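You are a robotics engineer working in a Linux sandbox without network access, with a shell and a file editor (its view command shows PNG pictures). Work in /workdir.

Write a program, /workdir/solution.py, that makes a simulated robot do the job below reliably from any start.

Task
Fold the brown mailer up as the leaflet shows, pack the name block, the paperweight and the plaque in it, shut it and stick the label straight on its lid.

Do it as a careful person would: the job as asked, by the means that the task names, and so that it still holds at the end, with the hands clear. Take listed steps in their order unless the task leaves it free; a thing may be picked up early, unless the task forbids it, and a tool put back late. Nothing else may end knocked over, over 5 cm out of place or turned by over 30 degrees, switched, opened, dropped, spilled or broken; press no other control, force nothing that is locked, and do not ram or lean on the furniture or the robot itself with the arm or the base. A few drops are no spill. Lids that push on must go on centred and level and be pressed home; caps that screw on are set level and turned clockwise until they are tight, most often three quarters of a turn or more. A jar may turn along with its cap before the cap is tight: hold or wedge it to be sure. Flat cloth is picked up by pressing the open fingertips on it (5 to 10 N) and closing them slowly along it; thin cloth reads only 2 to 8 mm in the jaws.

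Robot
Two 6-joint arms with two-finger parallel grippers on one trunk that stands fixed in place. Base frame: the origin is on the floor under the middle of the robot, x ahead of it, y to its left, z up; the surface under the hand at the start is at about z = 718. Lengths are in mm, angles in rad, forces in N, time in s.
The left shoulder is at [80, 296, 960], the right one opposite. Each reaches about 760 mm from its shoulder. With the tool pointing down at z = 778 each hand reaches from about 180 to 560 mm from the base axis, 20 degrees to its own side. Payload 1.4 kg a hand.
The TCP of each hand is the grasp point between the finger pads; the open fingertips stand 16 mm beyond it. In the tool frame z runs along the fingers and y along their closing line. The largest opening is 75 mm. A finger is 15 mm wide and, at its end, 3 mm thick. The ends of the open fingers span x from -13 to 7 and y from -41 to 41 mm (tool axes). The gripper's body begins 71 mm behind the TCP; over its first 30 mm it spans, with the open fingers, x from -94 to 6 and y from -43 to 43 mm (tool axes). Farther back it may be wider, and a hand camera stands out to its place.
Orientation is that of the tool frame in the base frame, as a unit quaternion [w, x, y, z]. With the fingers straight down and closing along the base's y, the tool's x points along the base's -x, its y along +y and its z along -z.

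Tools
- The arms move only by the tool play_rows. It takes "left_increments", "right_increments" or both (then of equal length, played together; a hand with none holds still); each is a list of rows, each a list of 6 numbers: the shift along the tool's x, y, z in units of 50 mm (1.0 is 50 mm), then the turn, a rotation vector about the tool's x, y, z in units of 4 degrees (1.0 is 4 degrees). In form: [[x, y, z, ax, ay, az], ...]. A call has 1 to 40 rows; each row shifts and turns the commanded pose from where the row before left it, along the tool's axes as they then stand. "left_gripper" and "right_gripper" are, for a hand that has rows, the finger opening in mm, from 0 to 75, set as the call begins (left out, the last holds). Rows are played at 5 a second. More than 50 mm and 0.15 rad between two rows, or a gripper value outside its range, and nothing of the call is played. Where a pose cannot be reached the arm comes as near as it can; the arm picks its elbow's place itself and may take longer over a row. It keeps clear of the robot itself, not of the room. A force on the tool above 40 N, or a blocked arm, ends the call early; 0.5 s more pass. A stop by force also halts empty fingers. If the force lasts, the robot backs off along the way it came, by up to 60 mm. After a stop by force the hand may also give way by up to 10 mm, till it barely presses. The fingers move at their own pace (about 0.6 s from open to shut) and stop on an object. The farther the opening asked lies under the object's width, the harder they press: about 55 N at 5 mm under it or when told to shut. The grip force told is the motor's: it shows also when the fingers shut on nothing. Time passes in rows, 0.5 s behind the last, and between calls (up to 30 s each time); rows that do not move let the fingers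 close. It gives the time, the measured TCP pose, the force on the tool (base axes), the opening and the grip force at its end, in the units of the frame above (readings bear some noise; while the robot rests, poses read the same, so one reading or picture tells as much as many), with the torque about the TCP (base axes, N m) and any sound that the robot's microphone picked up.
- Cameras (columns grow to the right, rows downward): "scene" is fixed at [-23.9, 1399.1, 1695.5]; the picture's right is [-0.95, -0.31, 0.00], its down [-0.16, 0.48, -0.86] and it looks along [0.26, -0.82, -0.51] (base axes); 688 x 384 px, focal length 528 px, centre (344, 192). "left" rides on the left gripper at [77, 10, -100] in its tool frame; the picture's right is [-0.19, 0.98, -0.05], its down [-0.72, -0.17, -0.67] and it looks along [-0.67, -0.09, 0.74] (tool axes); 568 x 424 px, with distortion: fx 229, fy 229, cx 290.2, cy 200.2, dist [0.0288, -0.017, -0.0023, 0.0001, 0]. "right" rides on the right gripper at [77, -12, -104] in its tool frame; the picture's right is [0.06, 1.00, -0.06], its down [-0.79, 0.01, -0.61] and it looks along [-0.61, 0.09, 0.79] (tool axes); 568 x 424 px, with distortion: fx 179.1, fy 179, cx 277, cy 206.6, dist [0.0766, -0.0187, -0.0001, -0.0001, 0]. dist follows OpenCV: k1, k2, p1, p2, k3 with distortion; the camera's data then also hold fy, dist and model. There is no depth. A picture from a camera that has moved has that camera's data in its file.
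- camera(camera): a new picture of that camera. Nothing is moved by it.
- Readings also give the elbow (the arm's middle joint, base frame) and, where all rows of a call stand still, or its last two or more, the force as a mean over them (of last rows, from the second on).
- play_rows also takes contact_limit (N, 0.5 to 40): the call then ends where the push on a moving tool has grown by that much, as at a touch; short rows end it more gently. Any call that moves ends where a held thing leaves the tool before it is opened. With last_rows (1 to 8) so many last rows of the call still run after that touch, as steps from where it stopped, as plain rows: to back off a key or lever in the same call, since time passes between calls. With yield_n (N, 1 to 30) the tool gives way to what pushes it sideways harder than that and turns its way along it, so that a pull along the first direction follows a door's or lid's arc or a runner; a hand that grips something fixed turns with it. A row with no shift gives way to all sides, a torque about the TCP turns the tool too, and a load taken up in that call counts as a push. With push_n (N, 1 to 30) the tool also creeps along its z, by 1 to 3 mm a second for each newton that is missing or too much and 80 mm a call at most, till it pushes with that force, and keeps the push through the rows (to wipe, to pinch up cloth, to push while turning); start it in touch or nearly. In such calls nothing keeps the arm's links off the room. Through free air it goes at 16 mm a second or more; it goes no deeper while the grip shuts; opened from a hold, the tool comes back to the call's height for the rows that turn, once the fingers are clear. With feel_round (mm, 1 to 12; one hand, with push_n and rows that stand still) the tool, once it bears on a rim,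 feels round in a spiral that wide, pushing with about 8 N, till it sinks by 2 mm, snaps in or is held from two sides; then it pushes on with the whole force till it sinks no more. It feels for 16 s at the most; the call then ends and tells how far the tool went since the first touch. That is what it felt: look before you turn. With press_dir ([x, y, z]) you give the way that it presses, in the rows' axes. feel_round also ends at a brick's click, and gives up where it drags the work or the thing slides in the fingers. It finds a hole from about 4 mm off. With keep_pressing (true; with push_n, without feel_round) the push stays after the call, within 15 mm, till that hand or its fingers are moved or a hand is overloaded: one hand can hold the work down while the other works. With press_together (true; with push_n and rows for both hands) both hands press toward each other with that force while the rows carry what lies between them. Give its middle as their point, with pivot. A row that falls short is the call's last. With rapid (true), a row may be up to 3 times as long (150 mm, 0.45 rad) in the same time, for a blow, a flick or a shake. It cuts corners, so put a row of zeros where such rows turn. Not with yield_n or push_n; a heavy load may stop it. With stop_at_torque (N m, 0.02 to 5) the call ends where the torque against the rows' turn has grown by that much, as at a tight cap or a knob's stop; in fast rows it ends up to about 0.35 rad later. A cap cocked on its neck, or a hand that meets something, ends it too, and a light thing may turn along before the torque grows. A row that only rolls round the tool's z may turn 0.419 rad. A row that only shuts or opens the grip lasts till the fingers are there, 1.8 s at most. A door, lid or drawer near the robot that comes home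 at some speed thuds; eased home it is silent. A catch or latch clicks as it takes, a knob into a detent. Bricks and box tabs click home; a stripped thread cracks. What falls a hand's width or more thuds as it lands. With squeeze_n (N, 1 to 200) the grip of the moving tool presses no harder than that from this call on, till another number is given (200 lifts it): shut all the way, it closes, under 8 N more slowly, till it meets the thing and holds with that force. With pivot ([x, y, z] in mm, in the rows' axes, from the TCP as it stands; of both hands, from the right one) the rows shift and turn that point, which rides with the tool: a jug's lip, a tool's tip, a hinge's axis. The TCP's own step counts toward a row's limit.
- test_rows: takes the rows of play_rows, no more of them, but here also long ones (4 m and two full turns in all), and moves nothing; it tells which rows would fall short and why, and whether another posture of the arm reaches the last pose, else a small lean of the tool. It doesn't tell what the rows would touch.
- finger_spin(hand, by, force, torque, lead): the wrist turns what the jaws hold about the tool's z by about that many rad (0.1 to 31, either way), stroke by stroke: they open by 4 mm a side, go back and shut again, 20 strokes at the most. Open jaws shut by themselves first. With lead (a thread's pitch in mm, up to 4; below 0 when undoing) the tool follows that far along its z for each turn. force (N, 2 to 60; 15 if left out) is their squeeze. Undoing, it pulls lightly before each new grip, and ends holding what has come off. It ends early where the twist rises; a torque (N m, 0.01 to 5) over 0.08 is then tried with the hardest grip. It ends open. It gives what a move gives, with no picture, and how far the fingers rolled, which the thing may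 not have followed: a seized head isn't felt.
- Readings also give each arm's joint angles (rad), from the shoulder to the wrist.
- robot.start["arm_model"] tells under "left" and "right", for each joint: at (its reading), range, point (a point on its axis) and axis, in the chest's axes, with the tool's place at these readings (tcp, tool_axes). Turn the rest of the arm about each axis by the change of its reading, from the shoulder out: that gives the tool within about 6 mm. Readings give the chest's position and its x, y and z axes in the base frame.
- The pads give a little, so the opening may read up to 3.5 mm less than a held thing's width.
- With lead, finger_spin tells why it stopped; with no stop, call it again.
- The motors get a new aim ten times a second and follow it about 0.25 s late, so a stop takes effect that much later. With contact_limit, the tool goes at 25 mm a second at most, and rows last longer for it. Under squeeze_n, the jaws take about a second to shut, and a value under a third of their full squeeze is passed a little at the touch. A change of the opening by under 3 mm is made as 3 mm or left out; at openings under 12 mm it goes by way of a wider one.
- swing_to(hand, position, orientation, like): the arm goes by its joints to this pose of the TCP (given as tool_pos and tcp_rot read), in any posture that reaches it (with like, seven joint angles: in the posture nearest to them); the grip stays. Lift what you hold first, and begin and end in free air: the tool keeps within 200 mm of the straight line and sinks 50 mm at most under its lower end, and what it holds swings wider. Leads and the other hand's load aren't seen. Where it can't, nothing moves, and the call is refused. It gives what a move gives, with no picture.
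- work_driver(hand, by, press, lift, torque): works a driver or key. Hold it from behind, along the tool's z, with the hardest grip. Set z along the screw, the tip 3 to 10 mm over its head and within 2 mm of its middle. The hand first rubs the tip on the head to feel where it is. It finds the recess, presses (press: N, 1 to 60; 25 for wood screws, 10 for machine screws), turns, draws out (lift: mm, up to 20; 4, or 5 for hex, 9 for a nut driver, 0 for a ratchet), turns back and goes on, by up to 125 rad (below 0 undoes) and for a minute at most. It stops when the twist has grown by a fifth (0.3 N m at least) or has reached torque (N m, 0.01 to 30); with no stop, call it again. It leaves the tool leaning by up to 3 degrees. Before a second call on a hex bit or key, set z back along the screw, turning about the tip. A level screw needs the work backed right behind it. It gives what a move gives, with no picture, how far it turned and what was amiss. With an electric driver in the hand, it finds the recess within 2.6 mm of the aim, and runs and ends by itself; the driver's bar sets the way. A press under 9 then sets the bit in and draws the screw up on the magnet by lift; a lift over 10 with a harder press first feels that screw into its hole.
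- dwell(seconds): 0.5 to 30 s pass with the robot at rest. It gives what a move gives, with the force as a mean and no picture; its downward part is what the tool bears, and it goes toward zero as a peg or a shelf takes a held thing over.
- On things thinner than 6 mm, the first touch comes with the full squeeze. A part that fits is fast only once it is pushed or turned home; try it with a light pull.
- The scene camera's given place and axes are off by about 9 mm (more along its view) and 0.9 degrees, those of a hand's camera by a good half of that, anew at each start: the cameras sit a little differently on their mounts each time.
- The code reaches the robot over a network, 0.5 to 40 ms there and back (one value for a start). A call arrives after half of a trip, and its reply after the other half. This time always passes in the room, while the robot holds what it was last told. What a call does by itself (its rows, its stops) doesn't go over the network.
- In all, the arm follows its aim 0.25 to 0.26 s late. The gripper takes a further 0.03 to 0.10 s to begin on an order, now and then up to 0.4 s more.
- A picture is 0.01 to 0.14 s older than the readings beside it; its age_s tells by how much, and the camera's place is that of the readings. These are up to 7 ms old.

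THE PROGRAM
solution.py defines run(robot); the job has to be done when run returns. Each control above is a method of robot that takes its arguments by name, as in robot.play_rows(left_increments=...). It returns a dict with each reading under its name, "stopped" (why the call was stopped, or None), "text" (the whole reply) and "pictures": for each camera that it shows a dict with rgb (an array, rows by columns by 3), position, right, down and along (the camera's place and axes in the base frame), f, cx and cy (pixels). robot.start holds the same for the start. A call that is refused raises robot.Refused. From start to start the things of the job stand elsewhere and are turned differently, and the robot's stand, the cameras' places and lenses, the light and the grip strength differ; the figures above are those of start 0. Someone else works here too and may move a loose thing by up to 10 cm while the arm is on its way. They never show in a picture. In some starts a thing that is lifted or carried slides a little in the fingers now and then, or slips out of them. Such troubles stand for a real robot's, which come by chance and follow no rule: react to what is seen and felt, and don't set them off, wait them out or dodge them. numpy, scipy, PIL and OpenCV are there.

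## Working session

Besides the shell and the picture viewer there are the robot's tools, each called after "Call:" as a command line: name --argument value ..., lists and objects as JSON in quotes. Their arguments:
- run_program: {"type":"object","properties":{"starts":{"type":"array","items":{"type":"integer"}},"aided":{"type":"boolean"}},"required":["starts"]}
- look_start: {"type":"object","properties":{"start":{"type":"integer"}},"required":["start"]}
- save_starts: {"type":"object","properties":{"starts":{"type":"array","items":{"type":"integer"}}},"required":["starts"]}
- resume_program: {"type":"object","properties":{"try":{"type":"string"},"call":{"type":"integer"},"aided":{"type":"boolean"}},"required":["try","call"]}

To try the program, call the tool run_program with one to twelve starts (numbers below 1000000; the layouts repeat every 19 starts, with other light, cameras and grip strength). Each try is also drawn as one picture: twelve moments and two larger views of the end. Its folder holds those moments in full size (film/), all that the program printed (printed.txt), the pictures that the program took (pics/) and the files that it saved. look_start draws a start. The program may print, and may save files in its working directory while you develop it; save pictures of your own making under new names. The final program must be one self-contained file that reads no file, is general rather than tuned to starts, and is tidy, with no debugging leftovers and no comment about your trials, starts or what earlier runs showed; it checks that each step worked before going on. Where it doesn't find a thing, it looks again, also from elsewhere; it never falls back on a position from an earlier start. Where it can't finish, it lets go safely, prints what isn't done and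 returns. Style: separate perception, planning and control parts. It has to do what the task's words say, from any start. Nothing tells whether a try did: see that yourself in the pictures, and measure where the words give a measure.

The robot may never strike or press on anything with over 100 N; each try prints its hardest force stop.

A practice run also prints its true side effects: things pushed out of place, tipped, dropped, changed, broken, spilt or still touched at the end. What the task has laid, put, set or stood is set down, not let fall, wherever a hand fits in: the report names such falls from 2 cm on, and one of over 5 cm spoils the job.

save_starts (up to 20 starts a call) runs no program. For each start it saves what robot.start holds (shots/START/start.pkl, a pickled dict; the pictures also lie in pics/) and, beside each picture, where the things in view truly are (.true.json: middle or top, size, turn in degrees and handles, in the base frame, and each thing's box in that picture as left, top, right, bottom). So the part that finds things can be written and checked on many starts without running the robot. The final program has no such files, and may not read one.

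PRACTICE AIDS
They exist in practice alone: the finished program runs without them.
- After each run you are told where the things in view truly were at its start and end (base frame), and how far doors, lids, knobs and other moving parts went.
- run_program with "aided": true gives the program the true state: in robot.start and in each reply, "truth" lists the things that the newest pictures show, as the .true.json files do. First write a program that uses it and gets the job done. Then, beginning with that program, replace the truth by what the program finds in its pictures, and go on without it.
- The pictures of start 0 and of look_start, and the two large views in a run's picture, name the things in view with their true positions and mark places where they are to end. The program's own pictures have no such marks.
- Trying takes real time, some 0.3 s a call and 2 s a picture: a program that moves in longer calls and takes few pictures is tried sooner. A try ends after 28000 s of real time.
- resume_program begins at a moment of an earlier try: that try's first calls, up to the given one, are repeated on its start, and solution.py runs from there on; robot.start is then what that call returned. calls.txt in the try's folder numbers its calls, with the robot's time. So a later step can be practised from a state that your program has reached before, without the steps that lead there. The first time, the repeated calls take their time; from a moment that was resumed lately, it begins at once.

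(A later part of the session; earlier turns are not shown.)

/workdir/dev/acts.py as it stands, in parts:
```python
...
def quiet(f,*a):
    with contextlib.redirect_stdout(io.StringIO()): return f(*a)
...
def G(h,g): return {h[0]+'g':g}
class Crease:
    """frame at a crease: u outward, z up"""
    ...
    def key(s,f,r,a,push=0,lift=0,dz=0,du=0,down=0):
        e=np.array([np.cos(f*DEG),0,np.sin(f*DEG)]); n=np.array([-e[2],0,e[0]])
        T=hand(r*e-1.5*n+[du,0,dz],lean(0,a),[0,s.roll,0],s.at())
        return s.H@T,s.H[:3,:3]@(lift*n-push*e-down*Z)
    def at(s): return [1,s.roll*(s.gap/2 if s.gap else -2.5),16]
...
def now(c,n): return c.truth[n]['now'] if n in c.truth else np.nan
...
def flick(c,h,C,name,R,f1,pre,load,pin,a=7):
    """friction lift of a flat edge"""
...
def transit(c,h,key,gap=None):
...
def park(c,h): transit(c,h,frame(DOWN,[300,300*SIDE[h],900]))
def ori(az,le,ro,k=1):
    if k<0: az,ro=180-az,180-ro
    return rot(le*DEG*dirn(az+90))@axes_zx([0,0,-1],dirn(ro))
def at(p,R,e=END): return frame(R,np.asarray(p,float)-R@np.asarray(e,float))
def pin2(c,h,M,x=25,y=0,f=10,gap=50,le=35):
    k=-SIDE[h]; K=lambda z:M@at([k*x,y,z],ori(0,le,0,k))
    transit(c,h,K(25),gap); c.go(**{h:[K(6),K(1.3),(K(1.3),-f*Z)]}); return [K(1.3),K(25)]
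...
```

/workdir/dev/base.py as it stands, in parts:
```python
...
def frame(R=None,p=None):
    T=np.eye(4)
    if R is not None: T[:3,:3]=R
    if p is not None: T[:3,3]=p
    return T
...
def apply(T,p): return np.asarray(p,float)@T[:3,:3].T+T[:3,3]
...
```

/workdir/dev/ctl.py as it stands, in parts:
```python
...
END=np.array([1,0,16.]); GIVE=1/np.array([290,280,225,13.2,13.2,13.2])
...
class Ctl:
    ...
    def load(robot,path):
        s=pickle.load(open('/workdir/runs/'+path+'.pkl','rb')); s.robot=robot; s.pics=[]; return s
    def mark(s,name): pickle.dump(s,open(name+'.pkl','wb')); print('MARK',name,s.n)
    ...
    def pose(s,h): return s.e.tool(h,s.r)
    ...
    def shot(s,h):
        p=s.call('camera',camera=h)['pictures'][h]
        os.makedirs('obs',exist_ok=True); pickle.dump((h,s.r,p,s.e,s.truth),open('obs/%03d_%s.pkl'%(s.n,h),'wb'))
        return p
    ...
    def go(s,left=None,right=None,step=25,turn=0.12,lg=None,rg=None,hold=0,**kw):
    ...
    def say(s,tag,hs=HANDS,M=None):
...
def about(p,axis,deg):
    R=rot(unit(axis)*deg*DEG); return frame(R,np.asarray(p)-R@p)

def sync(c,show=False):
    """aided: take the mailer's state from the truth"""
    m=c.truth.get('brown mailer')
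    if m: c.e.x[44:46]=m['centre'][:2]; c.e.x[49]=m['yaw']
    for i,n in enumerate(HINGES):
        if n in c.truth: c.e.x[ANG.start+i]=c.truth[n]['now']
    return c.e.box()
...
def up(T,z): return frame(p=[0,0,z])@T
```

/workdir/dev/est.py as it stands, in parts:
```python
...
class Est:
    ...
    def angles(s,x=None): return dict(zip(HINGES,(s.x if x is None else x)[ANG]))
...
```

Call:
resume_program --try "049_start8" --call 109 --aided true

```text
start 8: the program ran to its end; ended at 331 s after 20 calls; force stops 0; side effects: prize box is still touched; prize box left front ear is still touched; prize box left back ear is still touched; prize box right inner is still touched; prize box left side is still touched; picture: runs/053_start8/film.png
truly, at the start (base frame, mm): brown mailer middle [458.0, 58.0, 726.0], turned 168.0 degrees; name block middle [267.0, 302.0, 733.0], turned 65.0 degrees; brown mailer inside top [457.0, 54.0, 727.0], turned 168.0 degrees; paperweight middle [361.0, 422.0, 732.0], turned -68.0 degrees; plaque middle [478.0, 274.0, 732.0], turned -171.0 degrees; label middle [549.0, -261.0, 800.0], turned -78.0 degrees; brown mailer right lid wing middle [330.0, -80.0, 726.0], turned to 0.0 degrees (shut 90.0, open 0.0); brown mailer right back ear middle [335.0, 2.0, 726.0], turned to 0.0 degrees (shut 90.0, open 0.0); brown mailer lid middle [425.0, -99.0, 726.0], turned to -0.0 degrees (shut 90.0, open 0.0); brown mailer back wall middle [441.0, -21.0, 726.0], turned to -0.0 degrees (shut 90.0, open 0.0); brown mailer right front ear middle [368.0, 158.0, 726.0], turned to -0.0 degrees (shut 90.0, open 0.0); brown mailer tuck flap middle [410.0, -173.0, 726.0], turned to -0.0 degrees (shut 90.0, open 0.0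); brown mailer right outer wall middle [344.0, 82.0, 726.0], turned to -0.0 degrees (shut 90.0, open 0.0); brown mailer right wall top middle [314.0, 88.0, 726.0], turned to 0.0 degrees (shut 90.0, open 0.0); brown mailer right inner wall middle [284.0, 94.0, 726.0], turned to 0.0 degrees (shut 90.0, open 0.0); brown mailer left lid wing middle [520.0, -119.0, 726.0], turned to 0.0 degrees (shut 90.0, open 0.0)
truly, at the end (base frame, mm): brown mailer middle [374.0, 0.0, 726.0], turned -90.0 degrees; name block middle [267.0, 302.0, 733.0], turned 65.0 degrees; paperweight middle [361.0, 422.0, 732.0], turned -68.0 degrees; plaque middle [478.0, 274.0, 732.0], turned -171.0 degrees; label middle [549.0, -261.0, 800.0], turned -78.0 degrees; brown mailer right front ear middle [344.0, -85.0, 752.0], turned to 89.4 degrees (shut 90.0, open 0.0); brown mailer right outer wall middle [374.0, -89.0, 753.0], turned to 88.3 degrees (shut 90.0, open 0.0); brown mailer right inner wall middle [374.0, -73.0, 760.0], turned to 104.6 degrees (shut 90.0, open 0.0); brown mailer left front ear middle [343.0, 85.0, 752.0], turned to 89.9 degrees (shut 90.0, open 0.0); brown mailer right wall top middle [374.0, -87.0, 783.0], turned to 53.5 degrees (shut 90.0, open 0.0); brown mailer left outer wall middle [373.0, 116.0, 726.0], turned to 0.1 degrees (shut 90.0, open 0.0); brown mailer left back ear middle [404.0, 85.0, 752.0], turned to 89.9 degrees (shut 90.0, open 0.0); brown mailer right back ear middle [405.0, -85.0, 752.0], turned to 89.3 degrees (shut 90.0, open 0.0); brown mailer left wall top middle [373.0, 147.0, 726.0], turned to 0.1 degrees (shut 90.0, open 0.0); brown mailer front wall middle [320.0, 0.0, 753.0], turned to 90.1 degrees (shut 90.0, open 0.0); brown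 mailer left inner wall middle [373.0, 178.0, 726.0], turned to 0.1 degrees (shut 90.0, open 0.0)
truly, parts that move: brown mailer right lid wing turns from 90 (shut) to 0 (open) degrees: 0 at the start, -0.2 to 0 on the way, -0.2 at the end; brown mailer right back ear turns from 90 (shut) to 0 (open) degrees: 0 at the start, 0 to 89.9 on the way, 89.3 at the end; brown mailer lid turns from 90 (shut) to 0 (open) degrees: -0 at the start, -3.1 to -0 on the way, -3.1 at the end; brown mailer back wall turns from 90 (shut) to 0 (open) degrees: -0 at the start, -0 to 88.7 on the way, 88.7 at the end; brown mailer right front ear turns from 90 (shut) to 0 (open) degrees: -0 at the start, -0 to 89.9 on the way, 89.4 at the end; brown mailer tuck flap turns from 90 (shut) to 0 (open) degrees: -0 at the start, -0 to -0 on the way, -0 at the end; brown mailer right outer wall turns from 90 (shut) to 0 (open) degrees: -0 at the start, -0 to 90.4 on the way, 88.3 at the end; brown mailer right wall top turns from 90 (shut) to 0 (open) degrees: 0 at the start, 0 to 66 on the way, 53.5 at the end
115 pinch: r[86.4 -6.2 24.1] d[-1.9 1.2 0.9] F[-2 1 3] g8 box[-0 0 0] -90 t0 fearR=90 outerR=90 topR=65 innerR=114
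MARK pinch 115
118 at: l[-84.9 2.6 14.5] d[-0.1 -2.6 -0.5] F[-0 -1 1] g30 box[-0 0 0] -90 t0
119 both: l[-85.8 2.3 14.3] d[0.8 -2.3 -0.3] F[-0 -1 2] g3 box[-0 0 0] -90 t0 fearL=91 bearL=91
121 loose: r[80.3 -2.6 23.4] d[2.2 -2.4 -1.4] F[1 -2 1] g22 box[1 1 0] -90 t0 topR=57 innerR=105
122 down: l[-86 2 11.4] d[1 -2 -1.4] F[-1 -4 13] g3 box[1 1 0] -90 t0 back=83 outerR=89
123 down: l[-86.5 0.3 6.2] d[1.5 -0.3 0.8] F[-0 -1 12] g3 box[1 1 0] -90 t0 front=90
124 down: l[-87.4 -0.6 4.7] d[2.4 0.6 0.3] F[-1 -3 23] g3 box[1 1 0] -90 t0
125 again: r[77.3 -8.6 26.5] d[-0.8 3.6 3.5] F[-0 1 -2] g30 box[1 1 0] -90 t0 outerR=87 topR=52 innerR=99
126 again: r[84 -7.3 20] d[-0.5 2.3 2] F[-1 -1 2] g16 box[1 1 0] -90 t0 back=89 outerR=90 topR=58 innerR=113
127 again: r[87.3 -7.8 18.8] d[-2.8 2.8 -0.8] F[-1 -3 16] g9 box[1 1 0] -90 t0 topR=61 innerR=119
128 again: r[88.3 -10.3 13.4] d[-3.8 5.3 1.6] F[2 -3 28] g9 box[1 1 0] -90 t0
129 open: r[84.5 -8.8 18.1] d[0 3.8 1.9] F[-0 0 -1] g40 box[1 1 0] -90 t0 topR=54 innerR=105
MARK rolled 129
```

```bash
cd /workdir; cat >> dev/acts.py <<'E'
def unpin(c,h):
    T=c.goal[h][0]; c.go(**{h:[T,up(T,5),up(T,70)]})
def hold_ears(c,h,M,strokes=2):
    k=-SIDE[h]; L=lambda z:M@at([85*k,-1,z],ori(-90,28,-90))
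    transit(c,h,L(62),30)
    for i in range(strokes):
        z=18 if i<strokes-1 else 15
        c.go(**{h:L(z)}); c.go(**G(h,0),hold=4,squeeze_n=20)
        c.go(**{h:[(L(z-4),-4*Z),(L(8),-8*Z),(L(6),-12*Z)]},step=3,hold=1); c.say('down',h)
        if i<strokes-1: c.go(**{h:L(8)}); c.go(**G(h,20),hold=2)
    return c.goal[h]
def raise_side(c,h,M,pin):
    k=-SIDE[h]; S='R' if k>0 else 'L'
    C=Crease(M,'outer'+S,-27,-k,40); transit(c,h,C.key(0,116.5,12,dz=25,du=7),40)
    flick(c,h,C,'outer'+S,116.5,45,5,1.5,pin,12)
    C=Crease(M,'outer'+S,-27,-k,0)
    c.go(**{h:[C.key(0,132,40,dz=60),C.key(0,132,50,dz=15),C.key(0,127,50,dz=6),C.key(0,110,50,1,dz=6),C.key(10,100,50,1)]},**G(h,0)); c.say('under',h)
    c.go(**{h:[C.key(f,100,np.interp(f,[40,80],[50,30]),lift=1.5) for f in (20,35,50,65)]}); c.say('up',h)
def roll_side(c,h,M):
    k=-SIDE[h]
    K=lambda x,z,g,F,az=-90,le=28:(M@at([k*x,-5,z],ori(az,le,-90,k),[1,k*(g/2+1.5),16]),M[:3,:3]@[k*F[0],0,F[1]])
    c.go(**{h:K(100,98,0,(-1.5,0),-55,32)}); c.say('a',h)
    c.go(**{h:[K(76,98,50,(-2,0),-70,30),K(58,88,50,(-2,-2))]},**G(h,50),squeeze_n=200); c.say('b',h)
    c.go(**{h:[K(50,72,50,(-2,-3)),K(48,59,50,(0,-4)),K(50,42,50,(0,-4))]}); c.say('c',h)
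    for x,z,g,F in [(55.5,33,38,(0,-4)),(64,22,27,(0,-4)),(74,15,16,(0,-3)),(80,13,6,(0,-3))]:
        c.go(**{h:K(x,z,g,F)},**G(h,g),hold=1); c.say('r%d'%x,h)
    c.go(**{h:K(64,15,40,(0,0))},**G(h,40),hold=3); c.say('open',h)
E
cat > solution.py <<'E'
import sys,time; sys.path.insert(0,'/workdir/dev')
from acts import *
def run(robot):
    c=Ctl.load(robot,'046_start8/ears'); M=sync(c)
    unpin(c,'left'); park(c,'left'); pin2(c,'right',M,x=35,le=30); M=sync(c)
    pin=hold_ears(c,'left',M); unpin(c,'right'); M=sync(c); c.mark('held')
    raise_side(c,'right',M,pin); c.mark('up'); roll_side(c,'right',sync(c)); c.mark('rolled')
E
```

```text
(no output)
```

Call:
resume_program --try "046_start8" --call 87 --aided true

```text
start 8: the program crashed; ended at 280 s after 16 calls; force stops 0; side effects: prize box is still touched; prize box left front ear is still touched; prize box left back ear is still touched; prize box left side is still touched; picture: runs/054_start8/film.png
truly, at the start (base frame, mm): brown mailer middle [458.0, 58.0, 726.0], turned 168.0 degrees; name block middle [267.0, 302.0, 733.0], turned 65.0 degrees; brown mailer inside top [457.0, 54.0, 727.0], turned 168.0 degrees; paperweight middle [361.0, 422.0, 732.0], turned -68.0 degrees; plaque middle [478.0, 274.0, 732.0], turned -171.0 degrees; label middle [549.0, -261.0, 800.0], turned -78.0 degrees; brown mailer right lid wing middle [330.0, -80.0, 726.0], turned to 0.0 degrees (shut 90.0, open 0.0); brown mailer right back ear middle [335.0, 2.0, 726.0], turned to 0.0 degrees (shut 90.0, open 0.0); brown mailer lid middle [425.0, -99.0, 726.0], turned to -0.0 degrees (shut 90.0, open 0.0); brown mailer back wall middle [441.0, -21.0, 726.0], turned to -0.0 degrees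 (shut 90.0, open 0.0); brown mailer right front ear middle [368.0, 158.0, 726.0], turned to -0.0 degrees (shut 90.0, open 0.0); brown mailer tuck flap middle [410.0, -173.0, 726.0], turned to -0.0 degrees (shut 90.0, open 0.0); brown mailer right outer wall middle [344.0, 82.0, 726.0], turned to -0.0 degrees (shut 90.0, open 0.0); brown mailer right wall top middle [314.0, 88.0, 726.0], turned to 0.0 degrees (shut 90.0, open 0.0); brown mailer right inner wall middle [284.0, 94.0, 726.0], turned to 0.0 degrees (shut 90.0, open 0.0); brown mailer left lid wing middle [520.0, -119.0, 726.0], turned to 0.0 degrees (shut 90.0, open 0.0)
truly, at the end (base frame, mm): brown mailer middle [373.0, 1.0, 726.0], turned -90.0 degrees; name block middle [267.0, 302.0, 733.0], turned 65.0 degrees; brown mailer inside top [377.0, 1.0, 727.0], turned -90.0 degrees; paperweight middle [361.0, 422.0, 732.0], turned -68.0 degrees; label middle [549.0, -261.0, 800.0], turned -78.0 degrees; brown mailer left front ear middle [344.0, 87.0, 751.0], turned to 86.1 degrees (shut 90.0, open 0.0); brown mailer left outer wall middle [373.0, 117.0, 726.0], turned to 0.1 degrees (shut 90.0, open 0.0); brown mailer left back ear middle [412.0, 88.0, 758.0], turned to 84.5 degrees (shut 90.0, open 0.0); brown mailer right back ear middle [412.0, -85.0, 758.0], turned to 88.8 degrees (shut 90.0, open 0.0); brown mailer right front ear middle [343.0, -85.0, 751.0], turned to 86.8 degrees (shut 90.0, open 0.0); brown mailer front wall middle [320.0, 1.0, 753.0], turned to 91.6 degrees (shut 90.0, open 0.0); brown mailer lid middle [447.0, 1.0, 830.0], turned to 12.0 degrees (shut 90.0, open 0.0); brown mailer back wall middle [435.0, 1.0, 752.0], turned to 72.8 degrees (shut 90.0, open 0.0); brown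 mailer right lid wing middle [447.0, -96.0, 831.0], turned to 0.0 degrees (shut 90.0, open 0.0); brown mailer right outer wall middle [373.0, -115.0, 726.0], turned to 0.7 degrees (shut 90.0, open 0.0); brown mailer left lid wing middle [448.0, 98.0, 831.0], turned to -0.0 degrees (shut 90.0, open 0.0)
truly, parts that move: brown mailer right lid wing turns from 90 (shut) to 0 (open) degrees: 0 at the start, 0 to 0 on the way, 0 at the end; brown mailer right back ear turns from 90 (shut) to 0 (open) degrees: 0 at the start, 0 to 88.8 on the way, 88.8 at the end; brown mailer lid turns from 90 (shut) to 0 (open) degrees: -0 at the start, -0 to 12.5 on the way, 12 at the end; brown mailer back wall turns from 90 (shut) to 0 (open) degrees: -0 at the start, -0 to 72.8 on the way, 72.8 at the end; brown mailer right front ear turns from 90 (shut) to 0 (open) degrees: -0 at the start, -0 to 86.8 on the way, 86.8 at the end; brown mailer tuck flap turns from 90 (shut) to 0 (open) degrees: -0 at the start, -0 to 0.7 on the way, 0.7 at the end; brown mailer right outer wall turns from 90 (shut) to 0 (open) degrees: -0 at the start, -0 to 0.7 on the way, 0.7 at the end; brown mailer right wall top turns from 90 (shut) to 0 (open) degrees: 0 at the start, 0 to 0 on the way, -0 at the end
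96 down: l[-89.9 -0.9 4.9] d[4.9 -0.1 1.1] F[-2 -2 20] g3 box[-0 0 0] -90 t0 front=93 back=72 fearR=87 fearL=86 bearR=89 bearL=86
101 down: l[-89.6 -2.6 4.8] d[4.6 1.6 1.2] F[-2 -4 23] g2 box[-0 0 0] -90 t0 bearL=84
MARK held 102
Traceback (most recent call last):
  File "solution.py", line 7, in run
    raise_side(c,'right',M,pin); c.mark('up'); roll_side(c,'right',sync(c)); c.mark('rolled')
    ~~~~~~~~~~^^^^^^^^^^^^^^^^^
  File "/workdir/dev/acts.py", line 91, in raise_side
    C=Crease(M,'outer'+S,-27,-k,40); transit(c,h,C.key(0,116.5,12,dz=25,du=7),40)
                                     ~~~~~~~^^^^^^^^^^^^^^^^^^^^^^^^^^^^^^^^^^^^^
  File "/workdir/dev/acts.py", line 51, in transit
    c.go(**{h:list(forward(h,Q)[0])},**G(h,g),step=45,turn=.135)
    ~~~~^^^^^^^^^^^^^^^^^^^^^^^^^^^^^^^^^^^^^^^^^^^^^^^^^^^^^^^^
  File "/workdir/dev/ctl.py", line 78, in go
    r=s.call('play_rows',**args)
  File "/workdir/dev/ctl.py", line 22, in call
    s.n+=1; r=getattr(s.robot,name)(**kw); s.note(r)
              ~~~~~~~~~~~~~~~~~~~~~^^^^^^
Refused: row 1 steps farther than a row can; nothing moved
```

```bash
cd /workdir; python3 - <<'E'
s=open('dev/acts.py').read()
s=s.replace("turn=.135","turn=.11")
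a=s.index("def hold_ears"); b=s.index("def raise_side")
s=s[:a]+'''def hold_ears(c,h,M):
    k=-SIDE[h]; L=lambda z,y=-1,le=28:M@at([85*k,y,z],ori(-90,le,-90))
    f0=c.e.angles()['back']
    if f0<79:
        A=lambda f:M@about([0,53.5,0],[1,0,0],f-90)@inv(M)@L(12,17,40)
        transit(c,h,A(f0)@frame(p=[0,0,-50]),20); c.go(**{h:A(f0)}); c.go(**G(h,0),hold=4,squeeze_n=20)
        c.go(**{h:[(A(f),-4*Z) for f in np.linspace(f0,93,6)]+[(A(95),-8*Z)]},hold=1); c.say('back',h)
        c.go(**{h:A(93)}); c.go(**G(h,20),hold=2)
    else: transit(c,h,L(62),30)
    c.go(**{h:L(17)}); c.go(**G(h,0),hold=4,squeeze_n=20)
    c.go(**{h:[(L(13),-4*Z),(L(9),-8*Z),(L(7),-10*Z)]},step=3,hold=1); c.say('down',h)
    return c.goal[h]
'''+s[b:]
open('dev/acts.py','w').write(s)
E
```

```text
(no output)
```

Call:
resume_program --try "046_start8" --call 87 --aided true

```text
start 8: the program ran to its end; ended at 307 s after 29 calls; force stops 0; side effects: prize box left front ear is still touched; prize box right inner is still touched; prize box left back ear is still touched; picture: runs/055_start8/film.png
truly, at the start (base frame, mm): brown mailer middle [458.0, 58.0, 726.0], turned 168.0 degrees; name block middle [267.0, 302.0, 733.0], turned 65.0 degrees; brown mailer inside top [457.0, 54.0, 727.0], turned 168.0 degrees; paperweight middle [361.0, 422.0, 732.0], turned -68.0 degrees; plaque middle [478.0, 274.0, 732.0], turned -171.0 degrees; label middle [549.0, -261.0, 800.0], turned -78.0 degrees; brown mailer right lid wing middle [330.0, -80.0, 726.0], turned to 0.0 degrees (shut 90.0, open 0.0); brown mailer right back ear middle [335.0, 2.0, 726.0], turned to 0.0 degrees (shut 90.0, open 0.0); brown mailer lid middle [425.0, -99.0, 726.0], turned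 to -0.0 degrees (shut 90.0, open 0.0); brown mailer back wall middle [441.0, -21.0, 726.0], turned to -0.0 degrees (shut 90.0, open 0.0); brown mailer right front ear middle [368.0, 158.0, 726.0], turned to -0.0 degrees (shut 90.0, open 0.0); brown mailer tuck flap middle [410.0, -173.0, 726.0], turned to -0.0 degrees (shut 90.0, open 0.0); brown mailer right outer wall middle [344.0, 82.0, 726.0], turned to -0.0 degrees (shut 90.0, open 0.0); brown mailer right wall top middle [314.0, 88.0, 726.0], turned to 0.0 degrees (shut 90.0, open 0.0); brown mailer right inner wall middle [284.0, 94.0, 726.0], turned to 0.0 degrees (shut 90.0, open 0.0); brown mailer left lid wing middle [520.0, -119.0, 726.0], turned to 0.0 degrees (shut 90.0, open 0.0)
truly, at the end (base frame, mm): brown mailer middle [380.0, 0.0, 726.0], turned -90.0 degrees; name block middle [267.0, 302.0, 733.0], turned 65.0 degrees; paperweight middle [361.0, 422.0, 732.0], turned -68.0 degrees; plaque middle [478.0, 274.0, 732.0], turned -171.0 degrees; label middle [549.0, -261.0, 800.0], turned -78.0 degrees; brown mailer right outer wall middle [380.0, -89.0, 754.0], turned to 88.7 degrees (shut 90.0, open 0.0); brown mailer right inner wall middle [380.0, -74.0, 759.0], turned to 100.7 degrees (shut 90.0, open 0.0); brown mailer right front ear middle [347.0, -86.0, 755.0], turned to 89.2 degrees (shut 90.0, open 0.0); brown mailer left front ear middle [346.0, 84.0, 755.0], turned to 90.3 degrees (shut 90.0, open 0.0); brown mailer right wall top middle [380.0, -87.0, 783.0], turned to 59.2 degrees (shut 90.0, open 0.0); brown mailer left outer wall middle [379.0, 116.0, 726.0], turned to 0.2 degrees (shut 90.0, open 0.0); brown mailer left back ear middle [414.0, 85.0, 755.0], turned to 88.3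 degrees (shut 90.0, open 0.0); brown mailer left wall top middle [379.0, 147.0, 726.0], turned to 0.1 degrees (shut 90.0, open 0.0); brown mailer front wall middle [323.0, -1.0, 753.0], turned to 83.0 degrees (shut 90.0, open 0.0); brown mailer left inner wall middle [379.0, 177.0, 726.0], turned to 0.1 degrees (shut 90.0, open 0.0); brown mailer back wall middle [438.0, 0.0, 753.0], turned to 81.4 degrees (shut 90.0, open 0.0)
truly, parts that move: brown mailer right lid wing turns from 90 (shut) to 0 (open) degrees: 0 at the start, 0 to 0 on the way, 0 at the end; brown mailer right back ear turns from 90 (shut) to 0 (open) degrees: 0 at the start, 0 to 90.4 on the way, 89.2 at the end; brown mailer lid turns from 90 (shut) to 0 (open) degrees: -0 at the start, -3.1 to 12.5 on the way, -3.1 at the end; brown mailer back wall turns from 90 (shut) to 0 (open) degrees: -0 at the start, -0 to 91.4 on the way, 81.4 at the end; brown mailer right front ear turns from 90 (shut) to 0 (open) degrees: -0 at the start, -0 to 90.3 on the way, 89.2 at the end; brown mailer tuck flap turns from 90 (shut) to 0 (open) degrees: -0 at the start, -0 to 0.7 on the way, 0.7 at the end; brown mailer right outer wall turns from 90 (shut) to 0 (open) degrees: -0 at the start, -0 to 90.5 on the way, 88.7 at the end; brown mailer right wall top turns from 90 (shut) to 0 (open) degrees: 0 at the start, -0.5 to 67.7 on the way, 59.2 at the end
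96 back: l[-87.1 16 9] d[2.1 0.1 -0.2] F[-2 -5 20] g3 box[-0 0 0] -90 t0 front=79 back=91 fearR=87 fearL=90 bearR=89 bearL=91
101 down: l[-89 -4.7 7.7] d[4 3.7 -0.7] F[-4 -12 30] g2 box[-0 0 0] -90 t0 front=82 back=81 bearL=88
MARK held 102
outerR f0 r116.4 z-1.2 [ 5. -1.  5.] | f45 r112.9 z79.6 [ 2. -1. -2.] lift 32.8 rest 9.4
107 under: r[189 -28.5 14.3] d[-0.7 1.5 -0.3] F[2 2 -3] g0 box[1 6 0] -90 t0 fearL=92 bearL=90 outerR=16
108 up: r[132.6 -27.9 90.2] d[1 0.9 -1.8] F[1 -2 -1] g0 box[1 6 0] -90 t0 outerR=60 topR=7 innerR=6
MARK up 108
109 a: r[100.9 -4.7 98.6] d[0.5 -0.2 -1.1] F[-0 3 -1] g0 box[-0 1 0] -90 t0 outerR=79
110 b: r[83.1 -4 89.1] d[1.4 -1 -1.1] F[4 -2 2] g49 box[-0 1 0] -90 t0 fearR=90 bearR=90 outerR=90 topR=34 innerR=14
111 c: r[75.5 -4.3 42.1] d[1 -0.7 -0.1] F[-0 -0 4] g50 box[-0 1 0] -90 t0 topR=68 innerR=52
112 r55: r[74.1 -4.9 31.4] d[1.9 -0.1 1.6] F[-1 -1 4] g38 box[-0 1 0] -90 t0 innerR=70
113 r64: r[78.4 -5.2 20.7] d[0.6 0.2 1.3] F[-1 -0 3] g27 box[-0 1 0] -90 t0 topR=66 innerR=90
114 r74: r[83.9 -6.4 14.2] d[-0.4 1.4 0.8] F[-2 1 3] g16 box[-0 1 0] -90 t0 innerR=106
115 r80: r[86.6 -6.7 13.2] d[-2.1 1.7 -0.2] F[-1 -2 12] g9 box[-0 1 0] -90 t0 innerR=113
116 open: r[85 -5 14.7] d[0.5 0 0.3] F[-1 1 -2] g40 box[-0 1 0] -90 t0 fearL=90 bearL=88 outerR=89 topR=59 innerR=101
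MARK rolled 116
```

```bash
cd /workdir; python3 - <<'E'
s=open('dev/acts.py').read()
a=s.index("    c.go(**{h:L(17)})"); b=s.index("def raise_side")
s=s[:a]+'''def both_ears(c,h,M,g=1.5,sq=200,dy=0,f=16):
    k=-SIDE[h]; L=lambda z:M@at([85*k,12+dy,z],ori(-90,44,-90))
    c.go(**{h:L(15)}); c.go(**G(h,g),hold=5,squeeze_n=sq); print('grip',g,sq,dy,c.r[h+'_finger_gap'],c.r[h+'_gripper_force'])
    c.go(**{h:[(L(13),-4*Z),(L(11),-8*Z)]},step=3,hold=1); c.say('down',h)
    c.go(**{h:[(L(10),-12*Z),(L(9),-f*Z)]},step=3,hold=1); c.say('down',h)
    return L
'''+s[b:]
open('dev/acts.py','w').write(s)
E
cat > solution.py <<'E'
import sys,time; sys.path.insert(0,'/workdir/dev')
from acts import *
def run(robot):
    c=Ctl.load(robot,'046_start8/ears'); M=sync(c)
    unpin(c,'left'); park(c,'left'); pin2(c,'right',M,x=35,le=30); M=sync(c)
    hold_ears(c,'left',M)
    for g,sq,dy in [(2,200,0),(1,200,0),(0,10,0),(1.5,200,-5),(1.5,200,5)]:
        L=both_ears(c,'left',M,g,sq,dy); c.go(left=L(10)); c.go(lg=20,hold=2); c.say('open',[])
    L=both_ears(c,'left',M); pin=(L(9),-8*Z); c.go(left=pin)
    unpin(c,'right'); M=sync(c); c.mark('held')
    raise_side(c,'right',M,pin); c.mark('up'); roll_side(c,'right',sync(c)); c.mark('rolled')
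E
```

```text
(no output)
```

Call:
resume_program --try "046_start8" --call 87 --aided true

```text
start 8: the program ran to its end; ended at 346 s after 61 calls; force stops 0; side effects: prize box is still touched; prize box left front ear is still touched; prize box left back ear is still touched; picture: runs/056_start8/film.png
truly, at the start (base frame, mm): brown mailer middle [458.0, 58.0, 726.0], turned 168.0 degrees; name block middle [267.0, 302.0, 733.0], turned 65.0 degrees; brown mailer inside top [457.0, 54.0, 727.0], turned 168.0 degrees; paperweight middle [361.0, 422.0, 732.0], turned -68.0 degrees; plaque middle [478.0, 274.0, 732.0], turned -171.0 degrees; label middle [549.0, -261.0, 800.0], turned -78.0 degrees; brown mailer right lid wing middle [330.0, -80.0, 726.0], turned to 0.0 degrees (shut 90.0, open 0.0); brown mailer right back ear middle [335.0, 2.0, 726.0], turned to 0.0 degrees (shut 90.0, open 0.0); brown mailer lid middle [425.0, -99.0, 726.0], turned to -0.0 degrees (shut 90.0, open 0.0); brown mailer back wall middle [441.0, -21.0, 726.0], turned to -0.0 degrees (shut 90.0, open 0.0); brown mailer right front ear middle [368.0, 158.0, 726.0], turned to -0.0 degrees (shut 90.0, open 0.0); brown mailer tuck flap middle [410.0, -173.0, 726.0], turned to -0.0 degrees (shut 90.0, open 0.0); brown mailer right outer wall middle [344.0, 82.0, 726.0], turned to -0.0 degrees (shut 90.0, open 0.0); brown mailer right wall top middle [314.0, 88.0, 726.0], turned to 0.0 degrees (shut 90.0, open 0.0); brown mailer right inner wall middle [284.0, 94.0, 726.0], turned to 0.0 degrees (shut 90.0, open 0.0); brown mailer left lid wing middle [520.0, -119.0, 726.0], turned to 0.0 degrees (shut 90.0, open 0.0)
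truly, at the end (base frame, mm): brown mailer middle [377.0, 0.0, 726.0], turned -90.0 degrees; brown mailer inside top [381.0, 0.0, 727.0], turned -90.0 degrees; paperweight middle [361.0, 422.0, 732.0], turned -68.0 degrees; plaque middle [478.0, 274.0, 732.0], turned -171.0 degrees; label middle [549.0, -261.0, 800.0], turned -78.0 degrees; brown mailer right outer wall middle [377.0, -88.0, 754.0], turned to 89.6 degrees (shut 90.0, open 0.0); brown mailer right inner wall middle [377.0, -81.0, 755.0], turned to 102.1 degrees (shut 90.0, open 0.0); brown mailer right front ear middle [344.0, -85.0, 754.0], turned to 89.4 degrees (shut 90.0, open 0.0); brown mailer right wall top middle [377.0, -85.0, 782.0], turned to 77.0 degrees (shut 90.0, open 0.0); brown mailer left front ear middle [345.0, 85.0, 754.0], turned to 90.4 degrees (shut 90.0, open 0.0); brown mailer left outer wall middle [378.0, 116.0, 726.0], turned to 0.4 degrees (shut 90.0, open 0.0); brown mailer left back ear middle [410.0, 85.0, 754.0], turned to 90.4 degrees (shut 90.0, open 0.0); brown mailer left inner wall middle [378.0, 178.0, 726.0], turned to 0.1 degrees (shut 90.0, open 0.0); brown mailer front wall middle [321.0, 1.0, 753.0], turned to 85.4 degrees (shut 90.0, open 0.0); brown mailer back wall middle [433.0, 0.0, 753.0], turned to 83.9 degrees (shut 90.0, open 0.0); brown mailer right lid wing middle [444.0, -97.0, 833.0], turned to 0.0 degrees (shut 90.0, open 0.0)
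truly, parts that move: brown mailer right lid wing turns from 90 (shut) to 0 (open) degrees: 0 at the start, 0 to 0 on the way, 0 at the end; brown mailer right back ear turns from 90 (shut) to 0 (open) degrees: 0 at the start, 0 to 90.1 on the way, 89.4 at the end; brown mailer lid turns from 90 (shut) to 0 (open) degrees: -0 at the start, -2.8 to 12.5 on the way, -2.8 at the end; brown mailer back wall turns from 90 (shut) to 0 (open) degrees: -0 at the start, -0 to 91.7 on the way, 83.9 at the end; brown mailer right front ear turns from 90 (shut) to 0 (open) degrees: -0 at the start, -0 to 90.1 on the way, 89.4 at the end; brown mailer tuck flap turns from 90 (shut) to 0 (open) degrees: -0 at the start, -0 to 0.7 on the way, 0.7 at the end; brown mailer right outer wall turns from 90 (shut) to 0 (open) degrees: -0 at the start, -0 to 90.5 on the way, 89.6 at the end; brown mailer right wall top turns from 90 (shut) to 0 (open) degrees: 0 at the start, -0.6 to 93.8 on the way, 77 at the end
arL=90 bearR=89 bearL=90
grip 2 200 0 2.6 8.0
101 down: l[-85.9 8.7 8.1] d[0.9 3.3 2.9] F[-1 -2 11] g3 box[-0 0 0] -90 t0 back=86
102 down: l[-88.1 6.8 5] d[3.1 5.2 4] F[-1 -5 25] g3 box[-0 0 0] -90 t0
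104 open: box[-0 0 0] -90 t0 back=81 bearL=89
grip 1 200 0 2.2 51.1
107 down: l[-87.5 10.2 10.2] d[2.5 1.8 0.8] F[-1 -6 13] g2 box[-0 0 0] -90 t0 bearL=90
108 down: l[-88.9 6.6 5.2] d[3.9 5.4 3.8] F[1 -7 25] g2 box[-0 0 0] -90 t0 front=82 back=84
110 open: box[-0 0 0] -90 t0 back=81 bearL=89
grip 0 10 0 2.6 12.0
113 down: l[-87.8 8.5 8] d[2.8 3.5 3] F[-0 -1 12] g3 box[-0 0 0] -90 t0 back=86
114 down: l[-89.4 5.5 4.6] d[4.4 6.5 4.4] F[1 -4 23] g3 box[-0 0 0] -90 t0
116 open: box[-0 1 0] -91 t0 back=81
grip 1.5 200 -5 2.9 7.6
119 down: l[-86.8 5.7 8.4] d[1.8 1.3 2.6] F[-1 -2 8] g3 box[-0 1 0] -91 t0 back=83
120 down: l[-89.7 3.2 5.1] d[4.7 3.8 3.9] F[0 -2 20] g3 box[-0 1 0] -91 t0
122 open: box[-0 1 0] -91 t0 back=81
grip 1.5 200 5 2.9 7.9
125 down: l[-86.9 15.5 7.9] d[1.9 1.5 3.1] F[1 -2 11] g3 box[-0 1 0] -91 t0 back=85 bearL=91
126 down: l[-88.3 12.3 4.5] d[3.3 4.7 4.5] F[-1 -3 23] g3 box[-0 1 0] -91 t0
128 open: box[-0 1 0] -91 t0 back=81 bearL=89
grip 1.5 200 0 2.9 7.6
131 down: l[-86 7.8 9] d[1 4.2 2] F[1 2 5] g3 box[-0 1 0] -91 t0 front=85 back=84 bearL=90
132 down: l[-88.8 6.1 5.2] d[3.8 5.9 3.8] F[-1 -3 24] g3 box[-0 1 0] -91 t0
MARK held 134
outerR f0 r116.9 z-1.1 [ 5. -1.  6.] | f47 r113.0 z81.3 [ 2.  2. -1.] lift 34.9 rest 9.9
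139 under: r[188.2 -24.9 15.3] d[0.1 -2.1 -1.3] F[3 2 -3] g0 box[-0 1 0] -91 t0 outerR=16
140 up: r[130.8 -26.7 89.5] d[2.8 -0.3 -1] F[1 1 -3] g0 box[-0 1 0] -91 t0 outerR=59 topR=8 innerR=7
MARK up 140
141 a: r[99 -4.3 99.3] d[2.4 -0.6 -1.8] F[-0 3 -0] g0 box[-0 0 0] -91 t0 outerR=80
142 b: r[80.7 -4 88.1] d[3.8 -1 -0.1] F[4 -1 1] g50 box[-0 0 0] -91 t0 fearR=90 outerR=90 topR=37 innerR=14
143 c: r[77.2 -3.7 41.2] d[-0.7 -1.3 0.8] F[-0 -1 5] g50 box[-0 0 0] -91 t0 outerR=88 topR=94 innerR=26
144 r55: r[74.2 -3.8 32] d[1.8 -1.2 1] F[-0 0 4] g38 box[-0 0 0] -91 t0 innerR=41
145 r64: r[78.3 -3.8 20.9] d[0.7 -1.2 1.1] F[-1 -0 4] g27 box[-0 0 0] -91 t0 innerR=62
   > 146 stopped in row 2 (right hand): the held thing left the tool; the commanded pose is now the measured one
146 r74: r[86.9 -6.2 13.9] d[0 0 0] F[0 -1 -0] g16 box[-0 3 0] -90 t1 outerR=90 topR=76 innerR=103
147 r80: r[87 -7 12.7] d[-2.5 2 0.3] F[1 -2 9] g9 box[1 2 0] -90 t0
148 open: r[87.3 -5.5 14.8] d[-1.8 0.5 0.2] F[-1 -0 -1] g40 box[1 2 0] -90 t0
MARK rolled 148
```

```bash
cd /workdir; cat > solution.py <<'E'
import sys,time; sys.path.insert(0,'/workdir/dev')
from acts import *
def run(robot):
    c=Ctl.load(robot,'056_start8/rolled'); M=sync(c); h='right'; k=1
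    print([k for k in c.r if not k.startswith(('left','right'))])
    K=lambda x,z:M@at([k*x,0,z],ori(-90,25,-90))
    c.go(right=K(85,70)); c.go(right=K(80,65),rg=0)
    for f in (0,5,10,16,22):
        c.go(right=(K(80,57),-f*Z),hold=1); c.say('top%d'%f,h)
    c.go(right=[K(80,57),K(80,70)]); c.say('off',h); c.shot('left')
    c.go(left=c.goal['left'][0]); c.go(lg=25,hold=2); c.say('free',[]); c.go(left=up(c.goal['left'][0],70)); c.shot('left'); c.mark('one')
E
```

```text
(no output)
```

Call:
resume_program --try "056_start8" --call 148 --aided true

```text
start 8: the program ran to its end; ended at 358 s after 13 calls; force stops 0; side effects: none; picture: runs/057_start8/film.png
truly, at the start (base frame, mm): brown mailer middle [458.0, 58.0, 726.0], turned 168.0 degrees; name block middle [267.0, 302.0, 733.0], turned 65.0 degrees; brown mailer inside top [457.0, 54.0, 727.0], turned 168.0 degrees; paperweight middle [361.0, 422.0, 732.0], turned -68.0 degrees; plaque middle [478.0, 274.0, 732.0], turned -171.0 degrees; label middle [549.0, -261.0, 800.0], turned -78.0 degrees; brown mailer right lid wing middle [330.0, -80.0, 726.0], turned to 0.0 degrees (shut 90.0, open 0.0); brown mailer right back ear middle [335.0, 2.0, 726.0], turned to 0.0 degrees (shut 90.0, open 0.0); brown mailer lid middle [425.0, -99.0, 726.0], turned to -0.0 degrees (shut 90.0, open 0.0); brown mailer back wall middle [441.0, -21.0, 726.0], turned to -0.0 degrees (shut 90.0, open 0.0); brown mailer right front ear middle [368.0, 158.0, 726.0], turned to -0.0 degrees (shut 90.0, open 0.0); brown mailer tuck flap middle [410.0, -173.0, 726.0], turned to -0.0 degrees (shut 90.0, open 0.0); brown mailer right outer wall middle [344.0, 82.0, 726.0], turned to -0.0 degrees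 (shut 90.0, open 0.0); brown mailer right wall top middle [314.0, 88.0, 726.0], turned to 0.0 degrees (shut 90.0, open 0.0); brown mailer right inner wall middle [284.0, 94.0, 726.0], turned to 0.0 degrees (shut 90.0, open 0.0); brown mailer left lid wing middle [520.0, -119.0, 726.0], turned to 0.0 degrees (shut 90.0, open 0.0)
truly, at the end (base frame, mm): brown mailer middle [391.0, -7.0, 726.0], turned -89.0 degrees; brown mailer inside top [395.0, -7.0, 727.0], turned -89.0 degrees; paperweight middle [361.0, 422.0, 732.0], turned -68.0 degrees; plaque middle [478.0, 274.0, 732.0], turned -171.0 degrees; label middle [549.0, -261.0, 800.0], turned -78.0 degrees; brown mailer right wall top middle [392.0, -92.0, 781.0], turned to 91.5 degrees (shut 90.0, open 0.0); brown mailer right front ear middle [361.0, -92.0, 753.0], turned to 89.4 degrees (shut 90.0, open 0.0); brown mailer right inner wall middle [392.0, -88.0, 754.0], turned to 87.8 degrees (shut 90.0, open 0.0); brown mailer right outer wall middle [392.0, -95.0, 754.0], turned to 89.5 degrees (shut 90.0, open 0.0); brown mailer left lid wing middle [450.0, 91.0, 833.0], turned to -0.0 degrees (shut 90.0, open 0.0); brown mailer left front ear middle [359.0, 79.0, 753.0], turned to 88.7 degrees (shut 90.0, open 0.0); brown mailer right back ear middle [424.0, -91.0, 753.0], turned to 89.4 degrees (shut 90.0, open 0.0); brown mailer left back ear middle [422.0, 79.0, 753.0], turned to 88.7 degrees (shut 90.0, open 0.0); brown mailer right lid wing middle [452.0, -103.0, 833.0], turned to -0.0 degrees (shut 90.0, open 0.0); brown mailer front wall middle [337.0, -7.0, 753.0], turned to 87.5 degrees (shut 90.0, open 0.0); brown mailer left outer wall middle [390.0, 109.0, 726.0], turned to 0.5 degrees (shut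 90.0, open 0.0)
truly, parts that move: brown mailer right lid wing turns from 90 (shut) to 0 (open) degrees: 0 at the start, 0 to 0 on the way, -0 at the end; brown mailer right back ear turns from 90 (shut) to 0 (open) degrees: 0 at the start, 0 to 90.1 on the way, 89.4 at the end; brown mailer lid turns from 90 (shut) to 0 (open) degrees: -0 at the start, -2.8 to 12.5 on the way, -2.8 at the end; brown mailer back wall turns from 90 (shut) to 0 (open) degrees: -0 at the start, -0 to 91.7 on the way, 83.9 at the end; brown mailer right front ear turns from 90 (shut) to 0 (open) degrees: -0 at the start, -0 to 90.1 on the way, 89.4 at the end; brown mailer tuck flap turns from 90 (shut) to 0 (open) degrees: -0 at the start, -0 to 0.7 on the way, 0.7 at the end; brown mailer right outer wall turns from 90 (shut) to 0 (open) degrees: -0 at the start, -0 to 90.5 on the way, 89.5 at the end; brown mailer right wall top turns from 90 (shut) to 0 (open) degrees: 0 at the start, -0.6 to 93.8 on the way, 91.5 at the end
['stopped', 'text', 'clock', 'chest position', 'chest axes', 'truth', 'pictures']
   > 151 heard: click, click
151 top0: r[78.5 -0.3 57.9] d[1.5 0.3 -0.9] F[-0 0 3] g0 box[-0 0 0] -90 t0 topR=81 innerR=98
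152 top5: r[79.3 -0.5 57.2] d[0.7 0.5 -0.2] F[-1 0 8] g0 box[-0 0 0] -90 t0
153 top10: r[78.9 -1.4 55.6] d[1.1 1.4 1.4] F[-0 1 13] g0 box[-0 0 0] -90 t0 topR=86 innerR=94
154 top16: r[79.7 -2.9 53.3] d[0.3 2.9 3.7] F[-0 -1 23] g0 box[-0 0 0] -90 t0 topR=92 innerR=89
155 top22: r[81.8 -5.6 51.4] d[-1.8 5.6 5.6] F[-0 -1 24] g0 box[-0 0 0] -90 t0
156 off: r[81.1 -0.6 69] d[-1.1 0.6 1] F[-0 -0 -2] g0 box[-0 0 0] -90 t0
159 free: box[7 14 0] -89 t0 bearL=89
MARK one 161
```

```bash
cd /workdir; python3 - <<'E'
s=open('dev/acts.py').read()
a=s.index("def roll_side")
s=s[:a]+'''def roll_side(c,h,M):
    k=-SIDE[h]
    K=lambda x,z,g,F,az=-90,le=28:(M@at([k*x,-3,z],ori(az,le,-90,k),[1,k*(g/2+1.5),16]),M[:3,:3]@[k*F[0],0,F[1]])
    c.go(**{h:[K(100,98,0,(-1.5,0),-55,32),K(76,98,0,(-2,0),-70,30),K(58,88,0,(-2,-2)),K(54,72,0,(-2,-3)),K(56,59,0,(0,-4))]},squeeze_n=200); c.say('flat',h)
    c.go(**{h:K(50,59,24,(0,-5))},**G(h,24),hold=1); c.say('wide',h)
    for f in (12,18,24):
        c.go(**{h:K(50,57,24,(0,-f))},hold=2); c.say('press',h)
    c.go(**{h:K(50,58,24,(0,-4))}); c.say('eased',h)
    c.go(**{h:[K(48,59,50,(0,-4)),K(48,59,50,(0,-4)),K(50,42,50,(0,-4))]},**G(h,50)); c.say('c',h)
    for x,z,g,F in [(55.5,33,38,(0,-4)),(64,22,27,(0,-4)),(74,15,16,(0,-3)),(80,13,6,(0,-3))]:
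        c.go(**{h:K(x,z,g,F)},**G(h,g),hold=1); c.say('r%d'%x,h)
    c.go(**{h:K(69,15,30,(0,0))},**G(h,30),hold=3); c.say('open',h)
    c.go(**{h:K(69,70,30,(0,0))}); c.go(**{h:K(79,66,0,(0,0))},**G(h,0),hold=2)
    c.go(**{h:[K(79,57,0,(0,-f)) for f in (0,8,16)]},hold=2); c.say('home',h)
    c.go(**{h:[K(79,57,0,(0,0)),K(79,75,0,(0,0))]}); c.say('off',h)
'''
open('dev/acts.py','w').write(s)
E
cat > solution.py <<'E'
import sys,time; sys.path.insert(0,'/workdir/dev')
from acts import *
def run(robot):
    c=Ctl.load(robot,'049_start8/up'); M=sync(c)
    roll_side(c,'right',M); c.mark('one')
E
```

```text
(no output)
```

Call:
resume_program --try "049_start8" --call 109 --aided true

```text
start 8: the program ran to its end; ended at 323 s after 16 calls; force stops 0; side effects: prize box is still touched; picture: runs/058_start8/film.png
truly, at the start (base frame, mm): brown mailer middle [458.0, 58.0, 726.0], turned 168.0 degrees; name block middle [267.0, 302.0, 733.0], turned 65.0 degrees; brown mailer inside top [457.0, 54.0, 727.0], turned 168.0 degrees; paperweight middle [361.0, 422.0, 732.0], turned -68.0 degrees; plaque middle [478.0, 274.0, 732.0], turned -171.0 degrees; label middle [549.0, -261.0, 800.0], turned -78.0 degrees; brown mailer right lid wing middle [330.0, -80.0, 726.0], turned to 0.0 degrees (shut 90.0, open 0.0); brown mailer right back ear middle [335.0, 2.0, 726.0], turned to 0.0 degrees (shut 90.0, open 0.0); brown mailer lid middle [425.0, -99.0, 726.0], turned to -0.0 degrees (shut 90.0, open 0.0); brown mailer back wall middle [441.0, -21.0, 726.0], turned to -0.0 degrees (shut 90.0, open 0.0); brown mailer right front ear middle [368.0, 158.0, 726.0], turned to -0.0 degrees (shut 90.0, open 0.0); brown mailer tuck flap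 middle [410.0, -173.0, 726.0], turned to -0.0 degrees (shut 90.0, open 0.0); brown mailer right outer wall middle [344.0, 82.0, 726.0], turned to -0.0 degrees (shut 90.0, open 0.0); brown mailer right wall top middle [314.0, 88.0, 726.0], turned to 0.0 degrees (shut 90.0, open 0.0); brown mailer right inner wall middle [284.0, 94.0, 726.0], turned to 0.0 degrees (shut 90.0, open 0.0); brown mailer left lid wing middle [520.0, -119.0, 726.0], turned to 0.0 degrees (shut 90.0, open 0.0)
truly, at the end (base frame, mm): brown mailer middle [374.0, -5.0, 726.0], turned -90.0 degrees; name block middle [267.0, 302.0, 733.0], turned 65.0 degrees; brown mailer inside top [378.0, -5.0, 727.0], turned -90.0 degrees; plaque middle [478.0, 274.0, 732.0], turned -171.0 degrees; label middle [549.0, -261.0, 800.0], turned -78.0 degrees; brown mailer right inner wall middle [375.0, -121.0, 788.0], turned to 49.8 degrees (shut 90.0, open 0.0); brown mailer left back ear middle [408.0, 81.0, 755.0], turned to 88.5 degrees (shut 90.0, open 0.0); brown mailer left front ear middle [340.0, 80.0, 755.0], turned to 88.6 degrees (shut 90.0, open 0.0); brown mailer right front ear middle [340.0, -96.0, 755.0], turned to 75.8 degrees (shut 90.0, open 0.0); brown mailer back wall middle [432.0, -5.0, 753.0], turned to 80.8 degrees (shut 90.0, open 0.0); brown mailer front wall middle [317.0, -5.0, 753.0], turned to 81.9 degrees (shut 90.0, open 0.0); brown mailer right back ear middle [409.0, -91.0, 755.0], turned to 86.9 degrees (shut 90.0, open 0.0); brown mailer right wall top middle [375.0, -137.0, 763.0], turned to 40.4 degrees (shut 90.0, open 0.0); brown mailer left outer wall middle [373.0, 111.0, 726.0], turned to 0.0 degrees (shut 90.0, open 0.0); brown mailer right outer wall middle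 [375.0, -115.0, 743.0], turned to 38.2 degrees (shut 90.0, open 0.0); brown mailer right lid wing middle [448.0, -101.0, 832.0], turned to -0.2 degrees (shut 90.0, open 0.0)
truly, parts that move: brown mailer right lid wing turns from 90 (shut) to 0 (open) degrees: 0 at the start, -0.2 to 0 on the way, -0.2 at the end; brown mailer right back ear turns from 90 (shut) to 0 (open) degrees: 0 at the start, 0 to 89.1 on the way, 86.9 at the end; brown mailer lid turns from 90 (shut) to 0 (open) degrees: -0 at the start, -4.4 to -0 on the way, -3 at the end; brown mailer back wall turns from 90 (shut) to 0 (open) degrees: -0 at the start, -0 to 82.3 on the way, 80.8 at the end; brown mailer right front ear turns from 90 (shut) to 0 (open) degrees: -0 at the start, -0 to 89.2 on the way, 75.8 at the end; brown mailer tuck flap turns from 90 (shut) to 0 (open) degrees: -0 at the start, -0 to -0 on the way, -0 at the end; brown mailer right outer wall turns from 90 (shut) to 0 (open) degrees: -0 at the start, -0 to 88.6 on the way, 38.2 at the end; brown mailer right wall top turns from 90 (shut) to 0 (open) degrees: 0 at the start, 0 to 78.2 on the way, 40.4 at the end
   HANDS near 10 9 10
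110 flat: r[55.7 -1 57.9] d[1.8 -2 1.1] F[-1 0 2] g0 box[-0 0 0] -90 t0 fearR=89 outerR=87 topR=72 innerR=27
111 wide: r[55.6 -0.7 59.1] d[7.9 -2.3 -0.1] F[-4 1 3] g24 box[-0 0 0] -90 t0 fearR=87 bearR=87 outerR=78 topR=78
112 press: r[57.1 -2.3 54.4] d[6.4 -0.7 2.6] F[-4 0 10] g24 box[-0 0 0] -90 t0 topR=68 innerR=47
113 press: r[57 -3.7 50.1] d[6.5 0.7 6.9] F[-3 3 7] g24 box[-0 0 0] -90 t0 outerR=82 topR=52 innerR=74
114 press: r[60.8 -14.3 41.8] d[2.7 11.3 15.2] F[-3 3 3] g24 box[1 0 0] -90 t0 fearR=89 bearR=89 outerR=88 innerR=99
115 eased: r[59.9 -9.1 54.7] d[3.6 6.1 3.3] F[-0 -1 -1] g24 box[1 0 0] -90 t0 outerR=83 topR=57 innerR=69
116 c: r[54.4 -3.2 48.7] d[22.1 0.2 -6.7] F[5 -8 25] g48 box[1 0 0] -90 t0 outerR=86 topR=38 innerR=99
117 r55: r[56 -0.9 35.6] d[20 -2.1 -2.6] F[-5 -0 8] g37 box[1 0 0] -90 t0 back=82 lid=-4 outerR=89 topR=73 innerR=90
118 r64: r[57.6 -0 27.9] d[21.4 -3 -5.9] F[-6 -2 11] g27 box[1 0 0] -90 t0 innerR=85
119 r74: r[59.7 2.1 20.3] d[23.8 -5.1 -5.3] F[-6 -4 11] g15 box[1 0 0] -90 t0 topR=75 innerR=83
120 r80: r[63.2 2.3 17.8] d[21.3 -5.3 -4.8] F[-5 -3 10] g5 box[1 0 0] -90 t0
121 open: r[55.3 5.2 23.2] d[30.2 -8.2 -8.2] F[-9 0 5] g29 box[4 1 0] -89 t0 innerR=80
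124 home: r[91.5 -26.1 41.4] d[-11 23.1 15.6] F[-0 0 1] g0 box[6 1 0] -90 t0 front=82 back=81 fearR=76 bearR=87 outerR=38 topR=40 innerR=50
125 off: r[77.6 -4.2 74.2] d[2.9 1.2 0.8] F[-2 3 -2] g0 box[6 1 0] -90 t0
MARK one 125
```

```bash
cd /workdir; cat > solution.py <<'E'
import sys,time; sys.path.insert(0,'/workdir/dev')
from acts import *
def run(robot):
    c=Ctl.load(robot,'046_start8/ears'); M=sync(c); h='left'
    unpin(c,'left'); park(c,'left'); pin2(c,'right',M,x=35,le=30); M=sync(c)
    quiet(hold_ears,c,'left',M); c.mark('ready')
    for le,y,sq,f,fy,rock in [(44,12,20,14,2,0),(44,8,20,14,2,0),(44,4,20,14,0,0),(35,6,20,14,0,0),(35,2,20,14,0,0),(35,6,28,18,0,0),(44,8,28,18,1,0),(44,8,20,10,0,4),(44,8,200,12,0,4),(35,5,20,10,0,4),(35,5,200,12,0,4),(20,-2,20,12,0,0)]:
        L=lambda z,d=0:M@at([-85,y,z],ori(-90,le+d,-90))
        c.go(left=L(17)); c.go(lg=0,hold=6,squeeze_n=sq); o='%s g%.1f %.0f'%((le,y,sq,f,fy,rock),c.r[h+'_finger_gap'],c.r[h+'_gripper_force'])
        W=lambda:' | %.0f %.0f z%.0f F%.0f'%(now(c,'front'),now(c,'back'),apply(inv(M)@c.pose(h),END)[2],c.r[h+'_ft_force'][2])
        F=M[:3,:3]@[0,fy,-f]; o+=W()
        c.go(left=[(L(16),F*.4),(L(14),F*.7),(L(12),F),(L(10),F),(L(8),F)],hold=1); o+=W()
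        if rock: c.go(left=[(L(8,d),F) for d in (rock,-rock,rock,-rock,0)],turn=.04,hold=1); o+=W()
        c.go(left=(L(9),F*.4),hold=1); o+=W()
        c.go(left=L(10)); c.go(lg=20,hold=2); print(o); M=sync(c)
E
```

```text
(no output)
```

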